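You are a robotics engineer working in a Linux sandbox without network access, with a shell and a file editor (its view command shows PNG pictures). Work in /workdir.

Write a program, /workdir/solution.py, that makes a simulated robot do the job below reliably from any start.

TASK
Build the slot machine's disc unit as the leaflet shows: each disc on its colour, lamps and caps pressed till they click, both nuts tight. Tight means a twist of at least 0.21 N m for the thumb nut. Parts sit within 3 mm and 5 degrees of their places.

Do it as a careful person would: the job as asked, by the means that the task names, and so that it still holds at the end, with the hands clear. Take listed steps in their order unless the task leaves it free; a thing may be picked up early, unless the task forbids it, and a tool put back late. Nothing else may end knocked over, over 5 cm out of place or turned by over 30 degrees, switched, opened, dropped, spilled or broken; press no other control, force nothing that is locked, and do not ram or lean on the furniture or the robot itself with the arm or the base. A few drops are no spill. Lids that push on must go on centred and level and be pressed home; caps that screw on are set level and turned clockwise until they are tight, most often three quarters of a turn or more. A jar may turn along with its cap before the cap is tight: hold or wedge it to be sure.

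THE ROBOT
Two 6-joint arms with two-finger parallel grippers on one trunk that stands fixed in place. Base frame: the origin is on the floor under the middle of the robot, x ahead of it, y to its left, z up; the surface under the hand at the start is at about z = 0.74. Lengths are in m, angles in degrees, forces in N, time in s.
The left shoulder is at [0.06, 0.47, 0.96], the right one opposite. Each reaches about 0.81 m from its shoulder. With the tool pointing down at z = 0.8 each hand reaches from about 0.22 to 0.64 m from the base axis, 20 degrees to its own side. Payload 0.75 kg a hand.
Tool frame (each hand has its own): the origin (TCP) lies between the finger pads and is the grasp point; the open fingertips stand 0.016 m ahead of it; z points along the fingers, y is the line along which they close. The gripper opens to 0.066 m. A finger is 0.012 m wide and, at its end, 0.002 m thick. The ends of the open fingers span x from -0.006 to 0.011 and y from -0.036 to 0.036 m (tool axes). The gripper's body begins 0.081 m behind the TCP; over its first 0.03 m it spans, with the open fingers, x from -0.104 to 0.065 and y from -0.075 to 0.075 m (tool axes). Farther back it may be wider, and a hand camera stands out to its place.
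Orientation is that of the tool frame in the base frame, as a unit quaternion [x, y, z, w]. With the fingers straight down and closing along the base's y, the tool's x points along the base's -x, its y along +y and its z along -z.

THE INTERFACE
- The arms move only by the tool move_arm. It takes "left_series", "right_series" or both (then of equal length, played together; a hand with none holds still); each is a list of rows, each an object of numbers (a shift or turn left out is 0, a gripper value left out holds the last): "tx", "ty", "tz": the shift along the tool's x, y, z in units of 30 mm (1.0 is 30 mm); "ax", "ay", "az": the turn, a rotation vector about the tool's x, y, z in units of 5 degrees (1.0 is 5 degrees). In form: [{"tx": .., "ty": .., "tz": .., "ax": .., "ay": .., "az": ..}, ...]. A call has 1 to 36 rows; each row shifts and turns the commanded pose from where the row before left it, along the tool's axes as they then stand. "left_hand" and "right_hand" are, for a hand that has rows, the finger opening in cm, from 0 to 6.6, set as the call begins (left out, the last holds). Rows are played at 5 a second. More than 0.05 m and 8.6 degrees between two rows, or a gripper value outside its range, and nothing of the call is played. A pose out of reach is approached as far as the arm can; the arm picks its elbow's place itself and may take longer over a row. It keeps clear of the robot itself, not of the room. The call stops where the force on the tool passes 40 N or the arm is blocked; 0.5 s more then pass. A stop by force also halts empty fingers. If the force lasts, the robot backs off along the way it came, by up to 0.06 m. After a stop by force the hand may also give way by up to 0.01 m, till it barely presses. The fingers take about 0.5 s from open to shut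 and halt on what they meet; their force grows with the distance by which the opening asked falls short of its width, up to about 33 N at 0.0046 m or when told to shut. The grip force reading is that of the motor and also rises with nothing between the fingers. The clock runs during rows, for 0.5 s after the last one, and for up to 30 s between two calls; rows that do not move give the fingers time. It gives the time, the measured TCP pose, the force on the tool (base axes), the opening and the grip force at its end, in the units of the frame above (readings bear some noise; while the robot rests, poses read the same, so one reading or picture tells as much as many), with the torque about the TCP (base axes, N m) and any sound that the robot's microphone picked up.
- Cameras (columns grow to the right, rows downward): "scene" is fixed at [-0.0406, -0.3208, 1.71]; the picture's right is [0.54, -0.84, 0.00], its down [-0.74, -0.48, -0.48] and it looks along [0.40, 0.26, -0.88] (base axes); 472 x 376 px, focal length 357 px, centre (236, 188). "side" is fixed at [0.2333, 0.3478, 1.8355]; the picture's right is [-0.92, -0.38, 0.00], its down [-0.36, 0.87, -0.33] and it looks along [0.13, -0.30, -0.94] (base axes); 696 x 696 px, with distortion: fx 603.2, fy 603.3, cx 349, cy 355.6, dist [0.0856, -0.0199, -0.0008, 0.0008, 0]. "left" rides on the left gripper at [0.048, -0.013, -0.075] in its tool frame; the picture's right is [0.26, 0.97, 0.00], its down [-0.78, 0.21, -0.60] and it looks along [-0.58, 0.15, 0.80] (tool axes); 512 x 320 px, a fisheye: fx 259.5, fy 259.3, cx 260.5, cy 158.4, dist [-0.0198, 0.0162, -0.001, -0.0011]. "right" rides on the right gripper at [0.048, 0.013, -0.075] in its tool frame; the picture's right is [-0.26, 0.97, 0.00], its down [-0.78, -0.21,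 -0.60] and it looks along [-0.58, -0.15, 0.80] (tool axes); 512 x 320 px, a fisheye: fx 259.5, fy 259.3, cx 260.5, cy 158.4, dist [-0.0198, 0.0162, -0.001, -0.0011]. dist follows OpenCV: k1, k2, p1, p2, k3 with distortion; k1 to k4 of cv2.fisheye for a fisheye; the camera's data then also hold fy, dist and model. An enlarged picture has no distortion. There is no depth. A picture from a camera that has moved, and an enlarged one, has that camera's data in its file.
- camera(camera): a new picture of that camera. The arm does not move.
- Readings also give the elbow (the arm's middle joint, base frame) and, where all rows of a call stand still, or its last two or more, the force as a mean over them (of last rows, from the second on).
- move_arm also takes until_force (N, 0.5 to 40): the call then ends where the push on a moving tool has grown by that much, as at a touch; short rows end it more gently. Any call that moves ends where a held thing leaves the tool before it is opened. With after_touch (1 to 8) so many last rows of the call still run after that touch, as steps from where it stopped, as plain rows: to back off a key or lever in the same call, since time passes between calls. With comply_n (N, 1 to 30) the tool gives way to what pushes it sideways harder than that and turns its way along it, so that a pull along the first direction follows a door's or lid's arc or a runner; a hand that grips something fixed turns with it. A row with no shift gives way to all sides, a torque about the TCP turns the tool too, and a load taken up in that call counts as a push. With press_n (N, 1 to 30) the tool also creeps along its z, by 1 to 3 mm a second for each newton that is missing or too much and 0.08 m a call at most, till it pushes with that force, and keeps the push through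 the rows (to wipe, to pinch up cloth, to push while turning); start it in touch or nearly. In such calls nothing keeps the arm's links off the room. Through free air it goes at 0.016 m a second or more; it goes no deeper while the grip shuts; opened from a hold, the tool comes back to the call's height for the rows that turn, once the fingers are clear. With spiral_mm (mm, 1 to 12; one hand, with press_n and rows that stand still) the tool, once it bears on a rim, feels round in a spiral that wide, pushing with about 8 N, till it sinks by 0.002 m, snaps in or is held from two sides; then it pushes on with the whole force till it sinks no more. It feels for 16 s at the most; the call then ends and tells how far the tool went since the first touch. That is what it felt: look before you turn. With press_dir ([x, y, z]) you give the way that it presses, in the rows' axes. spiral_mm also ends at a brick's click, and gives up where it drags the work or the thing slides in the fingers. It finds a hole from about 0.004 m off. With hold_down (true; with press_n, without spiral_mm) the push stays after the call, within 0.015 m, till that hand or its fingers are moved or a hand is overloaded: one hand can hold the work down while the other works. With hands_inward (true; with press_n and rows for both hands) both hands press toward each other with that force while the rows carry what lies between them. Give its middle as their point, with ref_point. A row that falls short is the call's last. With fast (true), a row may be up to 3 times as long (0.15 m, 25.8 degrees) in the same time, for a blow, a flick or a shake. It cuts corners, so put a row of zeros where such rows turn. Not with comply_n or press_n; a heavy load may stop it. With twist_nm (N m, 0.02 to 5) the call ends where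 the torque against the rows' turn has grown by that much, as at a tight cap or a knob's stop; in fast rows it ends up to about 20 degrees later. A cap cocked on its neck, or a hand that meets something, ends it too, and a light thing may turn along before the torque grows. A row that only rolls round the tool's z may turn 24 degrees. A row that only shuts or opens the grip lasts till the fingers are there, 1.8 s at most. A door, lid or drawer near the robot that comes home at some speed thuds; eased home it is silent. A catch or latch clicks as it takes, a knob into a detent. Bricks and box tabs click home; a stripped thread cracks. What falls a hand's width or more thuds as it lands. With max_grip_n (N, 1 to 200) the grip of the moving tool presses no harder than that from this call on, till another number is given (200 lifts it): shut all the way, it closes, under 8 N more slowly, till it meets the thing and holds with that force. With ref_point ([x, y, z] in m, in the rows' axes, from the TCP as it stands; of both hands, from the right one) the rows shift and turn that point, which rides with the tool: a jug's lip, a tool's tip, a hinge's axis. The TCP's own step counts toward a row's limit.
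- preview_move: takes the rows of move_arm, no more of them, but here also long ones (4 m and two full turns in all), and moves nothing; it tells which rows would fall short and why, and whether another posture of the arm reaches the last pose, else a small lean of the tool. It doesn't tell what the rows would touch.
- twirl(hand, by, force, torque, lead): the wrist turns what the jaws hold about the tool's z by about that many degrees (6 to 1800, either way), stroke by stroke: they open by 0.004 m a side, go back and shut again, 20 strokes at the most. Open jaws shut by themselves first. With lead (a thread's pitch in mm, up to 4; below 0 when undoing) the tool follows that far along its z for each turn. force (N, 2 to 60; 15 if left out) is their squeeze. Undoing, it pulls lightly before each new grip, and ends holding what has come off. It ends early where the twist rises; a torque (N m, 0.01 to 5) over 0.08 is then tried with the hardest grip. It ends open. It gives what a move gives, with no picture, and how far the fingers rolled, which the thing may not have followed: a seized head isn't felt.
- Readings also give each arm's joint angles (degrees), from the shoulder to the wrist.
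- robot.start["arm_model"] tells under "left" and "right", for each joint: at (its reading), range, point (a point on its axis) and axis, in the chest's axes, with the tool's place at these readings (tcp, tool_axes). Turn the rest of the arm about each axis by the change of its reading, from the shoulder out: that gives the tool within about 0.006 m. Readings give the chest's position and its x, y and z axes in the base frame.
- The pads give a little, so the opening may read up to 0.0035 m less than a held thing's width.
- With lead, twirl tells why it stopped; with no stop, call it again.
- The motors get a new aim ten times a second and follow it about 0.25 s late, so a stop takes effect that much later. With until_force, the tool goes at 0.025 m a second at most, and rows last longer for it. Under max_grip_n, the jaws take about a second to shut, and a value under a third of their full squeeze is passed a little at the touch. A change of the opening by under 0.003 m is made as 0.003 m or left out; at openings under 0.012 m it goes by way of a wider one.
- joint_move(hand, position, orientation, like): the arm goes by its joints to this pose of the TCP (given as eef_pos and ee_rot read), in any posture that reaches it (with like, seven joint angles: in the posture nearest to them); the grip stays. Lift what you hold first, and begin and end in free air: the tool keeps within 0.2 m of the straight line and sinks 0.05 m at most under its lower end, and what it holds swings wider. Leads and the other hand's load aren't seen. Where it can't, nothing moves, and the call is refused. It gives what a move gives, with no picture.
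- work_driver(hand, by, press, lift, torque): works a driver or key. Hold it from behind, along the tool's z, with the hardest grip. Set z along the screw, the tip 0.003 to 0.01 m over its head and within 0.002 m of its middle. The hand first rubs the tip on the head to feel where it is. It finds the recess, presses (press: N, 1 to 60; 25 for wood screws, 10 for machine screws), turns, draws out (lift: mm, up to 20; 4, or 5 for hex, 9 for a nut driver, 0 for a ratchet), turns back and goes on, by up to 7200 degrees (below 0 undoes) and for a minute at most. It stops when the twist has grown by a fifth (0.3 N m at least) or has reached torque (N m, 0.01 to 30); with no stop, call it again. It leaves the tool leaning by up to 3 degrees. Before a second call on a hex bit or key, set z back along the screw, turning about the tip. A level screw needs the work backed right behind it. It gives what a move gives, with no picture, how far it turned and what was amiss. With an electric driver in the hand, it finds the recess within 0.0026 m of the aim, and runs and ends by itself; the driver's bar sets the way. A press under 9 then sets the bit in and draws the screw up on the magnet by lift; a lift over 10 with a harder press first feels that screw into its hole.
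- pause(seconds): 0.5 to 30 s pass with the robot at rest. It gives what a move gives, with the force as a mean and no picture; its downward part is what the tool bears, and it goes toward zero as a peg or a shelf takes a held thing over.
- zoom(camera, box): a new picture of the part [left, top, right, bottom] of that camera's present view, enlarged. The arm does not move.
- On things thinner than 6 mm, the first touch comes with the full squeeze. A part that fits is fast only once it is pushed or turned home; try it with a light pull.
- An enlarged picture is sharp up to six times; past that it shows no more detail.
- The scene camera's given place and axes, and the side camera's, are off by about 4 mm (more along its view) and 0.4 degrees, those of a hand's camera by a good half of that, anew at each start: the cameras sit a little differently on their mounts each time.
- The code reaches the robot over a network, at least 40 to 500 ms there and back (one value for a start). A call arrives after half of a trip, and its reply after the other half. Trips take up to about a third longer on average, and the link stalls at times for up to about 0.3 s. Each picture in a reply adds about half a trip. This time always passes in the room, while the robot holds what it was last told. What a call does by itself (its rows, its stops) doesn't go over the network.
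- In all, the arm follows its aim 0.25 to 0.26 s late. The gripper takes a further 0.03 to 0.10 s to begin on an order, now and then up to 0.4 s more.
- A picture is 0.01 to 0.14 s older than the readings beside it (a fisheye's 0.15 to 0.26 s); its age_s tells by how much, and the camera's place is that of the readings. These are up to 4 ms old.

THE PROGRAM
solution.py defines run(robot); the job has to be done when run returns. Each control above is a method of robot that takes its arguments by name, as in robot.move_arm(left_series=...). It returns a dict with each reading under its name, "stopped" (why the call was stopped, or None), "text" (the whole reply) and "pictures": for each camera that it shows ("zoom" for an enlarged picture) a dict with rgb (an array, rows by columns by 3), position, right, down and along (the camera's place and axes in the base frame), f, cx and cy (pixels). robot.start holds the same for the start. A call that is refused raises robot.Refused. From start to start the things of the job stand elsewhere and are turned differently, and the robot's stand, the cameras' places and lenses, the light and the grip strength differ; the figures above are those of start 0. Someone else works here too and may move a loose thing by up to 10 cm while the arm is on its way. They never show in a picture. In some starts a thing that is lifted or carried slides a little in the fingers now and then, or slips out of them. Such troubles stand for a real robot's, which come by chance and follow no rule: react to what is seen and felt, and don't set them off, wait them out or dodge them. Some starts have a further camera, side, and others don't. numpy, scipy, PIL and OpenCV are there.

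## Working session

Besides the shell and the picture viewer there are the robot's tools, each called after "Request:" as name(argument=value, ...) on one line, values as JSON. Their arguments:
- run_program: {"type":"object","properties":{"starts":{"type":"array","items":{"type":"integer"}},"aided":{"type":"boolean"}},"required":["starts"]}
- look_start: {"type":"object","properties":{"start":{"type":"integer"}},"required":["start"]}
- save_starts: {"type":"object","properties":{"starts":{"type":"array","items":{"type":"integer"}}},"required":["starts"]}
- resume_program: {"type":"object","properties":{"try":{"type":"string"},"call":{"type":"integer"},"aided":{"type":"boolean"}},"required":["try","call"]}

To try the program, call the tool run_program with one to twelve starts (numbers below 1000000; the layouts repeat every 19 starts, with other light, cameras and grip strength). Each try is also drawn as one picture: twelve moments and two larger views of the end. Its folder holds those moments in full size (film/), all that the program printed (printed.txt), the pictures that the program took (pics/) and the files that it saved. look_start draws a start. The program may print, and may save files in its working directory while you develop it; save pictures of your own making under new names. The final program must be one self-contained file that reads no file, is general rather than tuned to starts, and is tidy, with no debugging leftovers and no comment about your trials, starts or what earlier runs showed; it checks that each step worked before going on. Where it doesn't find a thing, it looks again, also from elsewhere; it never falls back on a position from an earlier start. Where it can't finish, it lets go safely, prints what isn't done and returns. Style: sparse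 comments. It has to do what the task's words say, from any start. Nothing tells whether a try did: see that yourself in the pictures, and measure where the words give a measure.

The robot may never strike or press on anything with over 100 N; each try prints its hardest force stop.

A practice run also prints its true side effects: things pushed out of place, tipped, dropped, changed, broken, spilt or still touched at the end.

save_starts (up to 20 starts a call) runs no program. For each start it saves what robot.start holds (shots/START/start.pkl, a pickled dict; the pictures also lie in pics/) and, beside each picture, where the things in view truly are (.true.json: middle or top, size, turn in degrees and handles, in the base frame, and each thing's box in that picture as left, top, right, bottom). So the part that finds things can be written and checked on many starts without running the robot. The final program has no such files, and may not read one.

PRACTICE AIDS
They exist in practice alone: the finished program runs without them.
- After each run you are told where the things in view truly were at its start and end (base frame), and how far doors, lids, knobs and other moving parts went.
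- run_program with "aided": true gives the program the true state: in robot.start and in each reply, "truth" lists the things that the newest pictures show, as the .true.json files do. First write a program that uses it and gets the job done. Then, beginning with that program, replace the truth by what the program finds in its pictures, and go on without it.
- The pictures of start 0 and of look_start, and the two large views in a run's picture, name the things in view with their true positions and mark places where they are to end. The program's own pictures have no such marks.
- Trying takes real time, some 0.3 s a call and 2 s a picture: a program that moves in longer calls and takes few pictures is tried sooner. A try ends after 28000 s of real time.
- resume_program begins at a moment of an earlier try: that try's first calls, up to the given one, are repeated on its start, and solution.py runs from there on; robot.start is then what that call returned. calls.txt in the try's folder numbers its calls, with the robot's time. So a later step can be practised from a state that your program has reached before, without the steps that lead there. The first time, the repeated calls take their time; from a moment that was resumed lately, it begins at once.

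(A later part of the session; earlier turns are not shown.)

```bash
cd /workdir && ls && wc -l src/* && cat build.sh
```

```text
build.sh
pics
runs
shots
solution.py
src
start0
tools
  111 src/1_geom.py
  283 src/2_vision.py
  179 src/3_world.py
  229 src/4_arm.py
  116 src/5_find.py
   87 src/6_plan.py
  508 src/7_job.py
   46 src/dev.py
   93 src/fit0.py
   37 src/kin0.py
   32 src/vis0.py
 1721 total
#!/bin/sh
cd /workdir; cat src/[1-9]_*.py "$@" > solution.py; python3 -c "import solution"
```

```bash
cd /workdir && cat src/1_geom.py src/2_vision.py
```

```text
"""Builds the slot machine's disc unit: lamps, discs, hub caps, spacers, window bar, thumb nuts.

Outlines of the parts are fitted to the pictures. One Kalman filter takes these fits and
estimates the places of the parts together with the errors of the arms and cameras.
"""
from functools import cached_property
from itertools import chain, permutations, product
from types import SimpleNamespace

import cv2
import numpy as np
from numpy.linalg import inv, norm
from scipy.spatial import ConvexHull
from scipy.spatial.transform import Rotation

MM, DEG = 1e-3, np.pi / 180
UP = np.array([0., 0., 1.])


class Failed(Exception):
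    pass


# ---------------------------------------------------------------- geometry

def ry(a):
    c, s = np.cos(a), np.sin(a)
    return np.array([[c, 0, s], [0, 1, 0], [-s, 0, c]])


def rz(a):
    c, s = np.cos(a), np.sin(a)
    return np.array([[c, -s, 0], [s, c, 0], [0, 0, 1]])


def pose(R=None, p=(0, 0, 0)):
    T = np.eye(4)
    T[:3, 3] = p
    if R is not None:
        T[:3, :3] = R
    return T


def turn(v):
    return cv2.Rodrigues(np.array(v, float))[0]


def rotvec(R):
    return Rotation.from_matrix(R).as_rotvec()


def move(x):
    return pose(turn(x[3:6]), x[:3])


def twist(T):
    return np.r_[T[:3, 3], rotvec(T[:3, :3])]


def apply(T, points):
    return np.asarray(points) @ T[:3, :3].T + T[:3, 3]


def raised(T, by):
    return pose(p=UP * by) @ T


def blend(A, B, share):
    return A @ move(twist(inv(A) @ B) * share)


def unit(v):
    return v / (norm(v, axis=-1, keepdims=True) + 1e-12)


def wrap(a):
    return (a + np.pi) % (2 * np.pi) - np.pi


def heading(v):
    return np.arctan2(v[1], v[0])


def lean(T):
    return np.arccos(np.clip(T[2, 2], -1, 1))


def swing(a, b):
    """The least rotation that takes direction a to direction b."""
    axis = np.cross(a, b)
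    return turn(unit(axis) * np.arctan2(norm(axis), a @ b))


def adjoint(T):
    R = T[:3, :3]
    return np.block([[R, np.cross(T[:3, 3], R.T).T], [np.zeros((3, 3)), R]])


def ring(radius, z, n=24):
    a = np.linspace(0, 2 * np.pi, n, endpoint=False)
    return np.c_[radius * np.cos(a), radius * np.sin(a), z + 0 * a]


def sigmas(mm, deg):
    return np.r_[np.ones(3) * mm * MM, np.ones(3) * deg * DEG]


def spread(mm, deg):
    return np.diag(sigmas(mm, deg) ** 2)


# ---------------------------------------------------------------- shapes (mm)

class Shape:
    """Edges and solids of a thing. An edge's tone is +1 where it is brighter outside."""

    def __init__(self):
        self.curves, self.rods, self.boxes = [], [], []

    @staticmethod
    def _segment(a, b, tone=0):
        a, b = np.array(a, float), np.array(b, float)
        n = int(np.clip(norm(b - a), 8, 90))
        t = (np.arange(n)[:, None] + .5) / n
        return (a + t * (b - a)) * MM, np.tile(unit(b - a), (n, 1)), tone

    def line(self, a, b, tone=0):
        self.curves.append(self._segment(a, b, tone))
        return self

    def circle(self, x, y, z, r, tone=0):
        a = np.linspace(0, 2 * np.pi, int(np.clip(r * 8, 12, 160)), endpoint=False)
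        c, s = np.cos(a), np.sin(a)
        self.curves.append((np.c_[x + r * c, y + r * s, z + 0 * a] * MM, np.c_[-s, c, 0 * a], tone))
        return self

    def rect(self, x, y, z, a, b):
        corners = [(x - a, y - b, z), (x + a, y - b, z), (x + a, y + b, z), (x - a, y + b, z)]
        for i in range(4):
            self.line(corners[i - 1], corners[i])
        return self

    def rod(self, x, y, r, z0, z1, outlined=True):
        self.rods.append((x, y, r, z0, z1, outlined))
        return self

    def peg(self, x, y, z0, top, chamfer):
        self.rod(x, y, 3.97, z0, top - chamfer).circle(x, y, top - chamfer, 3.97)
        return self.circle(x, y, top, 3.97 - chamfer)

    def box(self, low, high):
        self.boxes.append((np.array(low), np.array(high)))
        return self

    def edges(self, eye):
        curves = list(self.curves)
        for x, y, r, z0, z1, outlined in self.rods:
            d = eye[:2] / MM - (x, y)
            if outlined and norm(d) > 1.3 * r:
                for sign in (1, -1):
                    a = heading(d) + sign * np.arccos(r / norm(d))
                    p = (x + r * np.cos(a), y + r * np.sin(a))
                    curves.append(self._segment((*p, z0), (*p, z1)))
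        points, tangents, tones = zip(*curves)
        group = np.repeat(np.arange(len(curves)), [len(p) for p in points])
        return np.vstack(points), np.vstack(tangents), np.array(tones)[group], group

    def hides(self, eye, points, grow=-.08):
        P = points / MM
        D = eye / MM - P
        D[np.abs(D) < 1e-9] = 1e-9
        hidden = np.zeros(len(P), bool)
        a = (D[:, :2] ** 2).sum(1)
        for x, y, r, z0, z1, _ in self.rods:
            o = P[:, :2] - (x, y)
            b = (o * D[:, :2]).sum(1)
            h = b * b - a * ((o * o).sum(1) - (r + grow) ** 2)
            root = np.sqrt(np.maximum(h, 0))
            t0, t1 = np.sort([(z0 - grow - P[:, 2]) / D[:, 2], (z1 + grow - P[:, 2]) / D[:, 2]], 0)
            hidden |= (np.maximum((-b - root) / a, t0).clip(0) < np.minimum((root - b) / a, t1).clip(max=1))
        for low, high in self.boxes:
            t0, t1 = np.sort([(low - grow - P) / D, (high + grow - P) / D], 0)
            hidden |= t0.max(1).clip(0) < t1.min(1).clip(max=1)
        return hidden

    def distance(self, points):
        """How near the points come to the solids, or to the room under them."""
        P = points / MM
        gaps = [(norm(P[:, :2] - (x, y), axis=1) - r, P[:, 2] - top) for x, y, r, _, top, _ in self.rods]
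        gaps += [(norm((P - P.clip(low, high))[:, :2], axis=1), P[:, 2] - high[2]) for low, high in self.boxes]
        return norm(np.maximum(gaps, 0), axis=1).min() * MM


TABLE_Z, TRAY_Z, REST_Z, PLATE_Z = .74, .744, .754, .772
AXLE_X, AXLE_Y, PIN_Y, STUD_X = (-110, 0, 110), 2.65, -31.35, 185
AXLE_TOP, PIN_TOP, STUD_TOP, COLLAR_TOP, PAD_TOP = 50.3, 9.8, 46.6, 10.55, 1.2


def chassis_shape():
    shape = Shape().rect(0, 0, 0, 199.6, 64.9).box((-199, -64, -8), (199, 64, -1))
    for x in AXLE_X:
        shape.circle(x, AXLE_Y, .74, 14.54).circle(x, AXLE_Y, COLLAR_TOP, 7.93)
        shape.rod(x, AXLE_Y, 7.93, 0, COLLAR_TOP).peg(x, AXLE_Y, COLLAR_TOP, AXLE_TOP, 1.2)
        shape.rect(x, PIN_Y, PAD_TOP, 15.15, 10.11).peg(x, PIN_Y, PAD_TOP, PIN_TOP, 1.2)
        for dx, dy in product((-15.51, 15.51), repeat=2):
            shape.circle(x + dx, AXLE_Y + dy, .8, 2.96)
    for x in (-STUD_X, STUD_X):
        shape.peg(x, PIN_Y, 0, STUD_TOP, 1)
    return shape


def disc_shape():
    shape = Shape().circle(0, 0, 14.7, 47.28, 1).circle(0, 0, 14.7, 48.2, -1).circle(0, 0, 14.7, 50)
    shape.rod(0, 0, 50, 10, 14.7, False).rod(0, 0, 12.02, 14.7, 30).circle(0, 0, 14.7, 12.02)
    return shape.circle(0, 0, 30, 12.02).circle(0, 0, 30, 4.28)


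def bar_shape():
    shape = Shape().rect(0, 0, 6, 200, 17.97).rect(0, 0, 0, 200, 17.97)
    for x, r in ((-STUD_X, 4.77), (-110, 12.4), (0, 12.4), (110, 12.4), (STUD_X, 4.77)):
        shape.circle(x, 0, 6, r)
    return shape.box((-200, -17.97, 0), (200, 17.97, 6))


def tube_shape(r, wall, top_r, top):
    return Shape().circle(0, 0, 0, r).rod(0, 0, r, 0, wall).circle(0, 0, top, top_r)


def finger_shape(opening):
    shape = Shape()
    for sign in (1, -1):
        def at(x, y, z):
            return x, sign * (opening / MM / 2 + y), z
        shape.line(at(12.25, 11.6, -4), at(8.25, 2.8, 16), sign)
        shape.line(at(8.25, -.1, 16), at(-1.35, -.1, 16), sign)
        shape.line(at(-1.35, -.1, 16), at(-8.6, 1.9, -4), sign)
    return shape


FINGER_SOLIDS = [ConvexHull(np.array(corners) * MM).equations for corners in (
    [(8.3, 0, 16), (-1.4, 0, 16), (8.3, 2.8, 16), (-1.4, 2.8, 16), (12.3, 11.6, -4),
     (24.4, 13, -40), (29, 5.5, -42), (-22, 5.7, -42), (-17, 13, -40)],
    [(27, 5, -41), (32, 4.5, -49), (32, 23, -47), (26, 29, -59), (30, 5, -70), (25, 35, -75),
     (-22, 5.7, -42), (-30, 7, -70), (-20, 30, -60)])]


class Kind:
    """rim: height of its widest outline; hold: of the grip; size: the length that tells its distance."""

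    def __init__(self, name, shape, count=0, ground=TRAY_Z, **mm):
        self.name, self.shape, self.count, self.ground = name, shape, count, ground
        vars(self).update({key: value * MM for key, value in mm.items()})


CHASSIS = Kind('chassis', chassis_shape(), 1, PLATE_Z, radius=210, height=50, rim=0, size=60)
BAR = Kind('bar', bar_shape(), 1, REST_Z, radius=200, height=6, rim=6, size=15, width=36, hold=3)
DISC = Kind('disc', disc_shape(), 3, TABLE_Z, radius=50, height=30, rim=14.7, size=30, width=24, hold=23.5)
LAMP = Kind('lamp', tube_shape(7.5, 14.3, 6, 16.7), 3, radius=7.5, height=18, rim=14, size=7, width=15, hold=11)
CAP = Kind('cap', tube_shape(8.47, 14.05, 8.47, 14.05), 3, radius=8.5, height=16, rim=14, size=7, width=17, hold=9.5)
SPACER = Kind('spacer', tube_shape(8.98, 28.05, 8.98, 28.05).circle(0, 0, 28.05, 4.4), 2,
              radius=9, height=28, rim=28, size=9, width=18, hold=19)
NUT = Kind('nut', Shape().circle(0, 0, 14.6, 13.1).circle(0, 0, 14.6, 4.33).rod(0, 0, 13, 0, 14.6, False), 2,
           radius=13.5, height=15, rim=14.6, size=10, width=28, hold=9)
REST = Kind('rest', Shape().box((-151, -10, -14), (151, 10, -6)).box((-151, -35, -14), (-139, 35, -1))
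            .box((139, -35, -14), (151, 35, -1)), radius=155)
STAND = Shape().box((-500, -600, 790), (180, 600, 833))
for base_y in (-470, 470):
    STAND.rod(60, base_y, 100, 833, 850).rod(60, base_y, 70, 850, 1000)


# ---------------------------------------------------------------- pictures

class View:
    def __init__(self, camera, picture):
        self.camera, self.rgb = camera, picture['rgb']
        self.f = np.array([picture['f'], picture.get('fy', picture['f'])])
        self.centre = np.array([picture['cx'], picture['cy']]) - .5
        self.model, self.dist = picture.get('model'), picture.get('dist')
        axes = np.column_stack([picture['right'], picture['down'], picture['along']])
        self.read = pose(turn(rotvec(axes)), picture['position'])
        self.image = cv2.GaussianBlur(self.rgb.astype(np.float32), (0, 0), .7)
        self.size = np.array(self.rgb.shape[1::-1])

    @cached_property
    def grain(self):
        return grain(self.image)

    def pose(self):
        return self.camera.eye(self.read)

    def project(self, P):
        if self.model == 'fisheye':
            r = np.hypot(P[..., 0], P[..., 1]) + 1e-12
            t = np.arctan2(r, P[..., 2])
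            xy = P[..., :2] * (t * np.polyval([*self.dist[::-1], 1], t * t) / r)[..., None]
        else:
            xy = P[..., :2] / np.maximum(P[..., 2:], 1e-3)
            if self.dist is not None:
                q = (xy ** 2).sum(-1, keepdims=True).clip(max=1.5)
                xy = xy * (1 + q * (self.dist[0] + q * self.dist[1]))
        return xy * self.f + self.centre

    def pixels(self, points):
        return self.project(apply(inv(self.pose()), points))

    def inside(self, uv, margin=3):
        return ((uv > margin) & (uv < self.size - 1 - margin)).all(-1)

    def sample(self, uv, how=cv2.INTER_LINEAR):
        uv = uv.astype(np.float32)
        return cv2.remap(self.image, uv[..., 0], uv[..., 1], how, borderMode=cv2.BORDER_REPLICATE)


def visible_edges(view, shape, M, blocked):
    eye = inv(M)[:3, 3]
    P, D, tone, group = shape.edges(eye)
    seen = apply(M, P)
    uv = view.project(seen)
    i = np.flatnonzero((seen[:, 2] > .01) & view.inside(uv))
    i = i[np.unique(np.c_[group[i], uv[i] // 4] @ (1e6, 1e3, 1), return_index=True)[1]]
    i = i[~shape.hides(eye, P[i])]
    if blocked and len(i):
        i = i[~blocked(seen[i])]
    along = unit(view.project(apply(M, P[i] + D[i] * 1e-4)) - uv[i])
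    return P[i], uv[i], np.c_[-along[:, 1], along[:, 0]], tone[i], group[i]


def nearest_edges(view, uv, normal, tone, reach):
    """Offset along each normal to the most likely edge, and how clear that edge is."""
    t = np.arange(-reach - 1, reach + 1.01, .5)
    across = uv[:, None] + t[:, None] * normal[:, None]
    along = np.c_[-normal[:, 1], normal[:, 0]][:, None]
    profile = sum(view.sample(across + k * along, cv2.INTER_CUBIC) for k in (-1.5, 0, 1.5)) / 3
    change = profile[:, 2:] - profile[:, :-2]
    grey = change.mean(2)
    slope = np.sqrt(grey ** 2 + 2 * change.var(2))
    mid = slope[:, 1:-1]
    strength = mid / (1 + .012 * profile[:, 2:-2].mean(2))
    peak = (mid > slope[:, :-2]) & (mid >= slope[:, 2:]) & (strength > 1)
    peak &= grey[:, 1:-1] * tone[:, None] >= 0
    score = peak * np.sqrt(np.abs(strength)) * np.exp(-1.5 * (t[2:-2] / reach) ** 2)
    k, row = score.argmax(1), np.arange(len(uv))
    a, b, c = slope[row, k], slope[row, k + 1], slope[row, k + 2]
    offset = t[k + 2] + .25 * np.clip((a - c) / np.minimum(a - 2 * b + c, -1e-6), -1, 1)
    return offset, (score[row, k] > 0) * np.minimum(strength[row, k] / 4, 1)


def grain(image):
    """The direction of the edge at each pixel, as cosine and sine of twice its normal's angle."""
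    smooth = cv2.GaussianBlur(image, (0, 0), 1.2)
    gx, gy = (cv2.Sobel(smooth, cv2.CV_32F, *d, scale=1 / 8) for d in ((1, 0), (0, 1)))
    xx, xy, yy = (gx * gx).mean(2), (gx * gy).mean(2), (gy * gy).mean(2)
    total = xx + yy + (1.5 + .015 * smooth.mean(2)) ** 2
    return (xx - yy) / total, 2 * xy / total


def best_shift(view, uv, normal, reach):
    """The shift in the picture that lays the outline best onto edges of its own direction."""
    A, B = (np.pad(g, reach) for g in view.grain)
    n, total = 2 * reach + 1, 0
    for (u, v), (x, y) in zip(np.rint(uv).astype(int), normal.tolist()):
        total = total + A[v:v + n, u:u + n] * (x * x - y * y) + B[v:v + n, u:u + n] * (2 * x * y)
    far = np.linspace(-1, 1, n) ** 2
    v, u = np.unravel_index((total * (1 - .1 * (far[:, None] + far))).argmax(), (n, n))
    return np.array([u, v]) - reach


def fit_outline(view, shape, M0, cov, blocked=None, search=0, start=np.zeros(6)):
    """Fits the pose M0 @ move(x) of a shape in the camera; x has the prior covariance cov."""
    x, prior = start, inv(cov)
    for step, reach in enumerate((12, 8, 6, 4, 3, 2.5) if search else (6, 4, 3, 2.5)):
        P, uv, normal, tone, group = visible_edges(view, shape, M0 @ move(x), blocked)
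        if len(P) < 12:
            return SimpleNamespace(score=0, count=0, total=len(P))
        if search and not step:
            uv = uv + best_shift(view, uv, normal, int(search))
        miss, clear = nearest_edges(view, uv, normal, tone, reach)
        goal = uv + miss[:, None] * normal
        soft = reach / 3.5
        trust = clear / (1 + np.bincount(group, clear)[group] / 15) * min(1, (.7 / soft) ** 2) / .4 ** 2
        for _ in range(4):
            at = view.project(apply(M0 @ move(x), P))
            J = np.column_stack([((view.project(apply(M0 @ move(x + e * 1e-6), P)) - at) * normal).sum(1)
                                 for e in np.eye(6)]) / 1e-6
            weight = trust / (1 + (miss / soft) ** 2) ** 2
            info = J.T @ (J * weight[:, None]) + prior
            miss = ((goal - at) * normal).sum(1)
            dx = np.linalg.solve(info, J.T @ (weight * miss) - prior @ x)
            x, miss = x + dx, miss - J @ dx
    good = (clear > .35) & (np.abs(miss) < 1)
    return SimpleNamespace(x=x, M=M0 @ move(x), cov=inv(info), score=good.mean(), count=good.sum(),
                           total=len(P), surprise=np.sqrt(x @ prior @ x), uv=at, good=good)
```

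```bash
cd /workdir && cat src/3_world.py src/4_arm.py
```

```text
# ---------------------------------------------------------------- what is where

class World:
    """The robot's latest readings and a Kalman filter over arms, cameras and things."""

    def __init__(self, robot):
        self.robot, self.reading = robot, robot.start
        self.x, self.P = np.zeros(0), np.zeros((0, 0))
        self.things, self.clicks = [], 0

    def do(self, control, **arguments):
        reply = getattr(self.robot, control)(**arguments)
        self.clicks += any(word in str(reply.get('heard')) for word in ('snap', 'click'))
        if 'left_eef_pos' in reply:
            self.reading = reply
        return reply

    def all(self, kind):
        return [thing for thing in self.things if thing.kind is kind]

    def slots(self, sigma):
        first = len(self.x)
        self.x = np.r_[self.x, np.zeros(len(sigma))]
        self.P = np.pad(self.P, (0, len(sigma)))
        self.P[first:, first:] = np.diag(np.square(sigma))
        return list(range(first, len(self.x)))

    def loosen(self, slots, sigma):
        self.P[slots, slots] += np.square(sigma)

    def sensitivity(self, function, slots):
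        """The pose that function gives, and how it changes with the filter's state."""
        T = function()
        H, back = np.zeros((6, len(self.x))), inv(T)
        for i in set(slots):
            self.x[i] += 1e-6
            D = back @ function()
            self.x[i] -= 1e-6
            H[:, i] = D[(0, 1, 2, 2, 0, 1), (3, 3, 3, 1, 2, 0)] / 1e-6
        return T, H

    def blocker(self, view, but=None):
        eye = view.pose()
        others = [(t.kind.shape, inv(t.pose()) @ eye) for t in self.things if t is not but]

        def blocked(points):
            hidden = view.camera.hides(points)
            for shape, T in others:
                hidden |= shape.hides(T[:3, 3], apply(T, points), .25)
            return hidden
        return blocked

    def match(self, view, thing, doubt=None, blocked=True):
        """Fits a thing to a picture; doubt is how far it may have moved unseen."""
        M0, H = self.sensitivity(lambda: inv(view.pose()) @ thing.pose(), view.camera.slots + thing.chain())
        A = adjoint(inv(M0))
        slop = A @ spread(*view.camera.slop) @ A.T
        P = visible_edges(view, thing.kind.shape, M0, None)[0]
        if len(P) < 12:
            return SimpleNamespace(score=0, count=0, total=0)
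        sight = P.mean(0) - inv(M0)[:3, 3]
        slop[:3, :3] += np.outer(sight, sight) * (.2 * norm(sight) / view.f[0] / thing.kind.size) ** 2
        doubt = np.zeros(6) if doubt is None else doubt
        S = H @ self.P @ H.T + slop + np.diag(doubt ** 2)
        at = view.project(apply(M0, P))
        J = np.stack([view.project(apply(M0 @ move(e * 1e-6), P)) - at for e in np.eye(6)], -1) / 1e-6
        root = np.linalg.cholesky(S)
        shift = norm(J.mean(0) @ root, 2)
        # A shift is found by search; other large changes of the outline get starts of their own.
        _, size, ways = np.linalg.svd((J - J.mean(0)).reshape(-1, 6) @ root / np.sqrt(len(P)), False)
        starts = [np.zeros(6)] + [sign * root @ way for way in ways[size > 3][:3] for sign in (1.2, -1.2)]
        search = min(3.5 * shift, 110) if shift > 2 else 0
        hidden = self.blocker(view, thing) if blocked else None
        best = None
        for start in starts:
            fit = fit_outline(view, thing.kind.shape, M0, S, hidden, search, start)
            if best is None or fit.score * fit.count > best.score * best.count:
                best = fit
            if best.score > .85 and best.count > 40:
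                break
        vars(best).update(view=view, thing=thing, M0=M0, H=H, S=S, slop=slop, doubt=doubt)
        return best

    def accept(self, fit):
        self.loosen(fit.thing.slots, fit.doubt)
        gain = self.P @ fit.H.T @ inv(fit.S)
        wanted = fit.x - fit.slop @ np.linalg.solve(fit.S, fit.x)
        self.x += gain @ fit.x
        for _ in range(2):
            self.x += gain @ (wanted - twist(inv(fit.view.pose() @ fit.M0) @ fit.thing.pose()))
        self.P -= gain @ (fit.S - fit.cov) @ gain.T
        self.P = (self.P + self.P.T) / 2
        for thing in self.things:
            thing.fold()

    def see(self, view, thing, doubt=None, score=.6, count=25, blocked=True):
        fit = self.match(view, thing, doubt, blocked)
        found = fit.score >= score and fit.count >= count and fit.surprise < 7
        if found:
            self.accept(fit)
        return found


class Thing:
    """A rigid thing that stands in the room, or rides on a parent: a hand or the chassis."""

    def __init__(self, world, kind, parent=None, colour=None):
        self.world, self.kind, self.T, self.parent, self.colour = world, kind, pose(), parent, colour
        self.slots = world.slots(sigmas(.05, .02))

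    def __str__(self):
        return f'{self.colour} {self.kind.name}' if self.colour else self.kind.name

    def local(self):
        return self.T @ move(self.world.x[self.slots])

    def pose(self):
        return self.parent.pose() @ self.local() if self.parent else self.local()

    def place(self):
        return self.pose()[:3, 3]

    def distance(self, points):
        return self.kind.shape.distance(apply(inv(self.pose()), points))

    def chain(self):
        return self.slots + (self.parent.chain() if self.parent else [])

    def fold(self):
        self.T = self.local()
        self.world.x[self.slots] = 0

    def reset(self, T, sigma, parent=None):
        world = self.world
        self.T, self.parent = T, parent
        world.x[self.slots] = world.P[self.slots] = world.P[:, self.slots] = 0
        world.loosen(self.slots, sigma)

    def attach(self, parent, sigma):
        world = self.world
        T, H = world.sensitivity(lambda: inv(parent.pose()) @ self.pose() if parent else self.pose(),
                                 self.chain() + (parent.chain() if parent else []))
        F = np.eye(len(world.x))
        F[self.slots] = H
        world.P = F @ world.P @ F.T
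        self.T, self.parent = T, parent
        world.x[self.slots] = 0
        world.loosen(self.slots, sigma)


class Camera:
    slop = .3, .03

    def __init__(self, world, name, sigma=sigmas((4, 4, 8), .4)):
        self.world, self.name = world, name
        self.slots = world.slots(sigma)
        self.lens = View(self, world.robot.start['pictures'][name])

    def eye(self, read=None):
        return self.lens.read @ move(self.world.x[self.slots])

    def hides(self, points):
        return np.zeros(len(points), bool)

    def picture(self):
        return View(self, self.world.do('camera', camera=self.name)['pictures'][self.name])

    def zoom(self, middle, side):
        side = int(min(side, *self.lens.size))
        left, top = np.clip(np.asarray(middle) - side / 2, 0, self.lens.size - side).astype(int).tolist()
        reply = self.world.do('zoom', camera=self.name, box=[left, top, left + side, top + side])
        return View(self, reply['pictures']['zoom'])

    def look_at(self, point, radius):
        p = apply(inv(self.eye()), point)
        side = 2 * self.lens.f[0] * np.arctan(radius / norm(p))
        return self.zoom(self.lens.project(p), max(side, self.lens.size.max() / 6))


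# ---------------------------------------------------------------- arms

UPPER, CROOK, FORE, HAND = np.hypot(.3, .06), np.arctan2(.06, .3), .3, .2
PAD, AXIS_PAD = np.array([[3.5, 0, 11.5], [.5, 0, 11.5]]) * MM
CLEAR_Z, WIDE = .89, .066
LOWEST, HIGHEST = np.array([[-170, -100, 8, -150, 12, -166], [170, 68, 172, 150, 120, 166]]) * DEG
MIRROR = np.array([-1, 1, 1, -1, 1, -1])
WAY = np.array([1, 1, 1, 1, -1, 1])
RUN_UP = np.array([1.1, 2.2, 1.8, .8, .3, 1]) * DEG * WAY


def forward(q):
    """Tool pose, from the shoulder, for six joint angles."""
    R = rz(q[0]) @ ry(q[1])
    elbow = R @ (.06, 0, .3)
    R = R @ ry(q[2])
    wrist = elbow + R[:, 2] * FORE
    R = R @ rz(q[3]) @ ry(q[4]) @ rz(q[5])
    return pose(R, wrist + R[:, 2] * HAND)


def inverse(T):
    wrist = T[:3, 3] - T[:3, 2] * HAND
    bend = np.arccos(np.clip((wrist @ wrist - UPPER ** 2 - FORE ** 2) / (2 * UPPER * FORE), -1, .999))
    q0 = heading(wrist)
    q1 = (np.arctan2(norm(wrist[:2]), wrist[2]) - CROOK
          - np.arctan2(FORE * np.sin(bend), UPPER + FORE * np.cos(bend)))
    M = (rz(q0) @ ry(q1 + bend + CROOK)).T @ T[:3, :3]
    return np.array([q0, q1, bend + CROOK, heading(M[:, 2]), lean(M), np.arctan2(M[2, 1], -M[2, 0])])


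def tool_at(point, yaw, tilt=0., pad=PAD):
    """Tool pose with the pads at point; by tilt the fingers point from straight down toward yaw."""
    R = rz(yaw) @ ry(np.pi - tilt)
    return pose(R, point - R @ pad)


def about(point, R):
    return pose(R, point - R @ point)


def rows_between(A, B, n=None):
    x = twist(inv(A) @ B)
    n = n or int(max(norm(x[:3]) / .04, norm(x[3:]) / (8 * DEG))) + 1
    return [dict(zip(('tx', 'ty', 'tz', 'ax', 'ay', 'az'),
                     np.r_[turn(-x[3:] * i / n) @ x[:3] / n / .03, x[3:] / n / (5 * DEG)].tolist()))
            for i in range(n)]


def play(aims, rest=1, **options):
    """Sends each arm through its list of joint commands, all arms in step."""
    world = next(iter(aims)).world
    rows = {arm: [] for arm in aims}
    for step in zip(*aims.values()):
        n = max(len(rows_between(forward(arm.aim), forward(q))) for arm, q in zip(aims, step))
        for arm, q in zip(aims, step):
            rows[arm] += rows_between(forward(arm.aim), forward(q), n)
            arm.aim = q
    for first in range(0, max(map(len, rows.values())) + rest, 36):
        series = {arm.name + '_series': (rows[arm] + [{}] * rest)[first:first + 36] for arm in aims}
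        reply = world.do('move_arm', **series, **options)
        if reply['stopped'] or 'out of reach' in reply['text']:
            for arm in aims:
                arm.aim = arm.joints()
                arm.relax()
            return False
    return True


def glide(aims, n):
    """A short move that ends softly."""
    if len(aims) == 1:
        return all(arm.jump(q) for arm, q in aims.items())
    shares = (1 - np.cos(np.linspace(0, np.pi, n + 1)[1:])) / 2
    return play({arm: [arm.aim + (q - arm.aim) * s for s in shares] for arm, q in aims.items()}, 0)


def approach(goals, rise, tolerance, tries=5):
    """Comes down on goals {arm: (pose, point of the tool)} till each point is near enough.

    The joints stick, and jump when nudged. So each try takes a run-up, always from the same side.
    """
    for i in range(tries):
        over = {arm: arm.lead(arm.solve(raised(T, rise)), WAY) for arm, (T, _) in goals.items()}
        glide({arm: q - RUN_UP for arm, q in over.items()}, 3)
        glide(over, 4)
        glide({arm: arm.lead(arm.solve(T), WAY) for arm, (T, _) in goals.items()}, 5)
        for arm, (T, _) in goals.items():
            arm.trail += np.clip(arm.solve(T) - arm.joints(), -.6 * DEG, .6 * DEG) / (1.4 + .6 * i)
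        if all(arm.miss(*goal) < tolerance * (1 + .15 * i) for arm, goal in goals.items()):
            return True
    return False


def sink(depths):
    return glide({arm: arm.aim + arm.solve(raised(arm.pose(), -depth)) - arm.joints()
                  for arm, depth in depths.items()}, 4)


class Arm(Camera):
    """An arm with its hand camera. Poses are true ones unless they are called commands."""
    slop = .15, .05

    def __init__(self, world, name):
        super().__init__(world, name, np.r_[sigmas(2.5, .25), np.array([1, .6, .6, 3, 2, 3]) * DEG,
                                            sigmas((2.5, 2.5, 4), .25)])
        self.sign = 1 if name == 'left' else -1
        self.shoulder = np.array([.06, .47 * self.sign, .96])
        side = self.sign
        self.seat = pose(turn(rotvec([[.256 * side, -.7756, -.577], [.9667, .2054 * side, .1527 * side],
                                      [0, -.5968, .8023]])), (.0473, -.0126 * side, -.0752))
        self.home = tool_at(np.array([.33, .42 * side, 1]), -.2 * side)
        self.other = self.load = self.parsed = None
        self.aim, self.trail = self.joints(), np.zeros(6)
        self.fingers = Thing(world, Kind('fingers', None, size=30), self)

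    def __getitem__(self, key):
        return np.array(self.world.reading[f'{self.name}_{key}'])

    def chain(self):
        return self.slots

    def joints(self):
        if self.parsed is not self.world.reading:
            self.parsed = self.world.reading
            self.q = inverse(pose(Rotation.from_quat(self['ee_rot']).as_matrix(), self['eef_pos'] - self.shoulder))
        return self.q

    def base(self):
        return pose(p=self.shoulder) @ move(self.world.x[self.slots[:6]])

    def pose(self, q=None):
        return self.base() @ forward((self.joints() if q is None else q) + self.world.x[self.slots[6:12]])

    def solve(self, T):
        return inverse(inv(self.base()) @ T) - self.world.x[self.slots[6:12]]

    def mount(self):
        return self.seat @ move(self.world.x[self.slots[12:]])

    def eye(self, read=None):
        q = None if read is None else inverse(pose(p=-self.shoulder) @ read @ inv(self.seat))
        return self.pose(q) @ self.mount()

    def hides(self, points):
        hidden = np.zeros(len(points), bool)
        for sign, faces in product((1, -1), FINGER_SOLIDS):
            T = pose(np.diag([1, sign, 1]), (0, -self['grip_width'] / 2, 0)) @ self.mount()
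            here = apply(T, points) @ faces[:, :3].T + faces[:, 3] - .6 * MM
            there = faces[:, :3] @ T[:3, 3] + faces[:, 3] - .6 * MM
            t = here / (here - there + 1e-15)
            hidden |= np.where(here > there, t, 0).max(1).clip(0) < np.where(here > there, 1, t).min(1).clip(max=1)
        return hidden

    def stretch(self, T):
        return norm(apply(T, (0, 0, -HAND)) - self.base()[:3, 3])

    def bearing(self, point):
        return heading(point - self.shoulder)

    def miss(self, T, point):
        return norm((apply(T, point) - apply(self.pose(), point)) * (1, 1, .4))

    def lead(self, q, way):
        """The command under which the joints, turning that way, get to q."""
        reach = norm(forward(q)[:2, 3])
        sag = np.array([0, -2.4 * reach, -.45, 0, 0, 0])
        friction = np.array([.27, .3 + .95 * reach, .45, .1, .1, .18])
        return q + (sag + friction * way) * DEG + self.trail

    def jump(self, q, or_rows=True):
        T = forward(q)
        like = np.insert(q * (MIRROR if self.sign > 0 else 1) / DEG, 2, 0)
        try:
            reply = self.world.do('joint_move', hand=self.name, position=(T[:3, 3] + self.shoulder).tolist(),
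                                  orientation=Rotation.from_matrix(T[:3, :3]).as_quat().tolist(), like=like.tolist())
        except self.world.robot.Refused:
            return or_rows and play({self: [q]})
        self.aim = self.joints() if reply['stopped'] else q
        return not reply['stopped']

    def relax(self):
        self.jump(self.lead(self.joints(), 0), or_rows=False)

    def path(self, poses):
        qs = np.array([self.joints()] + [self.solve(T) for T in poses])
        ways = np.clip(np.diff(qs, axis=0) / (.3 * DEG), -1, 1)
        return [self.lead(qs[0], ways[0])] + [self.lead(q, way) for q, way in zip(qs[1:], ways)]

    def go(self, *poses, opening=None):
        options = {} if opening is None else {self.name + '_hand': min(opening * 100, 6.6)}
        return play({self: self.path(poses)}, **options)

    def in_reach(self, T, stretch=.59):
        inward = unit((self.shoulder - T[:3, 3]) * (1, 1, 0))
        return pose(p=inward * max(0, self.stretch(T) - stretch)) @ T

    def aloft(self, T):
        return self.in_reach(raised(T, max(0, CLEAR_Z - T[2, 3])))

    def lift(self, by):
        return self.go(raised(self.pose(), by / 3), self.in_reach(raised(self.pose(), by), .6))

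    def travel(self, T, opening=None):
        """Up, over everything on the table, and down to T."""
        A, B = self.aloft(self.pose()), self.aloft(T)
        if norm((A - B)[:2, 3]) < .015 and norm(twist(inv(A) @ B)[3:]) < .2:
            return self.go(T, opening=opening)
        qa, qb = self.solve(A), self.solve(B)
        n = int(max(norm((A - B)[:3, 3]) / .035, np.abs(qa - qb).max() / (7 * DEG))) + 1
        return self.go(*[self.aloft(self.pose(q)) for q in np.linspace(qa, qb, n + 1)], T, opening=opening)

    def retire(self):
        if norm((self.pose() - self.home)[:3, 3]) > .1:
            self.travel(self.home)

    def holds(self):
        return abs(self['grip_width'] + .0015 - self.load.kind.width) < .0035

    def twist(self):
        return self['moment'] @ -self.pose()[:3, 2]

    def grip(self, opening, force=200, rest=4):
        return play({self: []}, rest, max_grip_n=force, **{self.name + '_hand': min(opening * 100, 6.6)})

    def glance(self, side=260):
        return self.zoom((self.lens.centre[0], 0), side)
```

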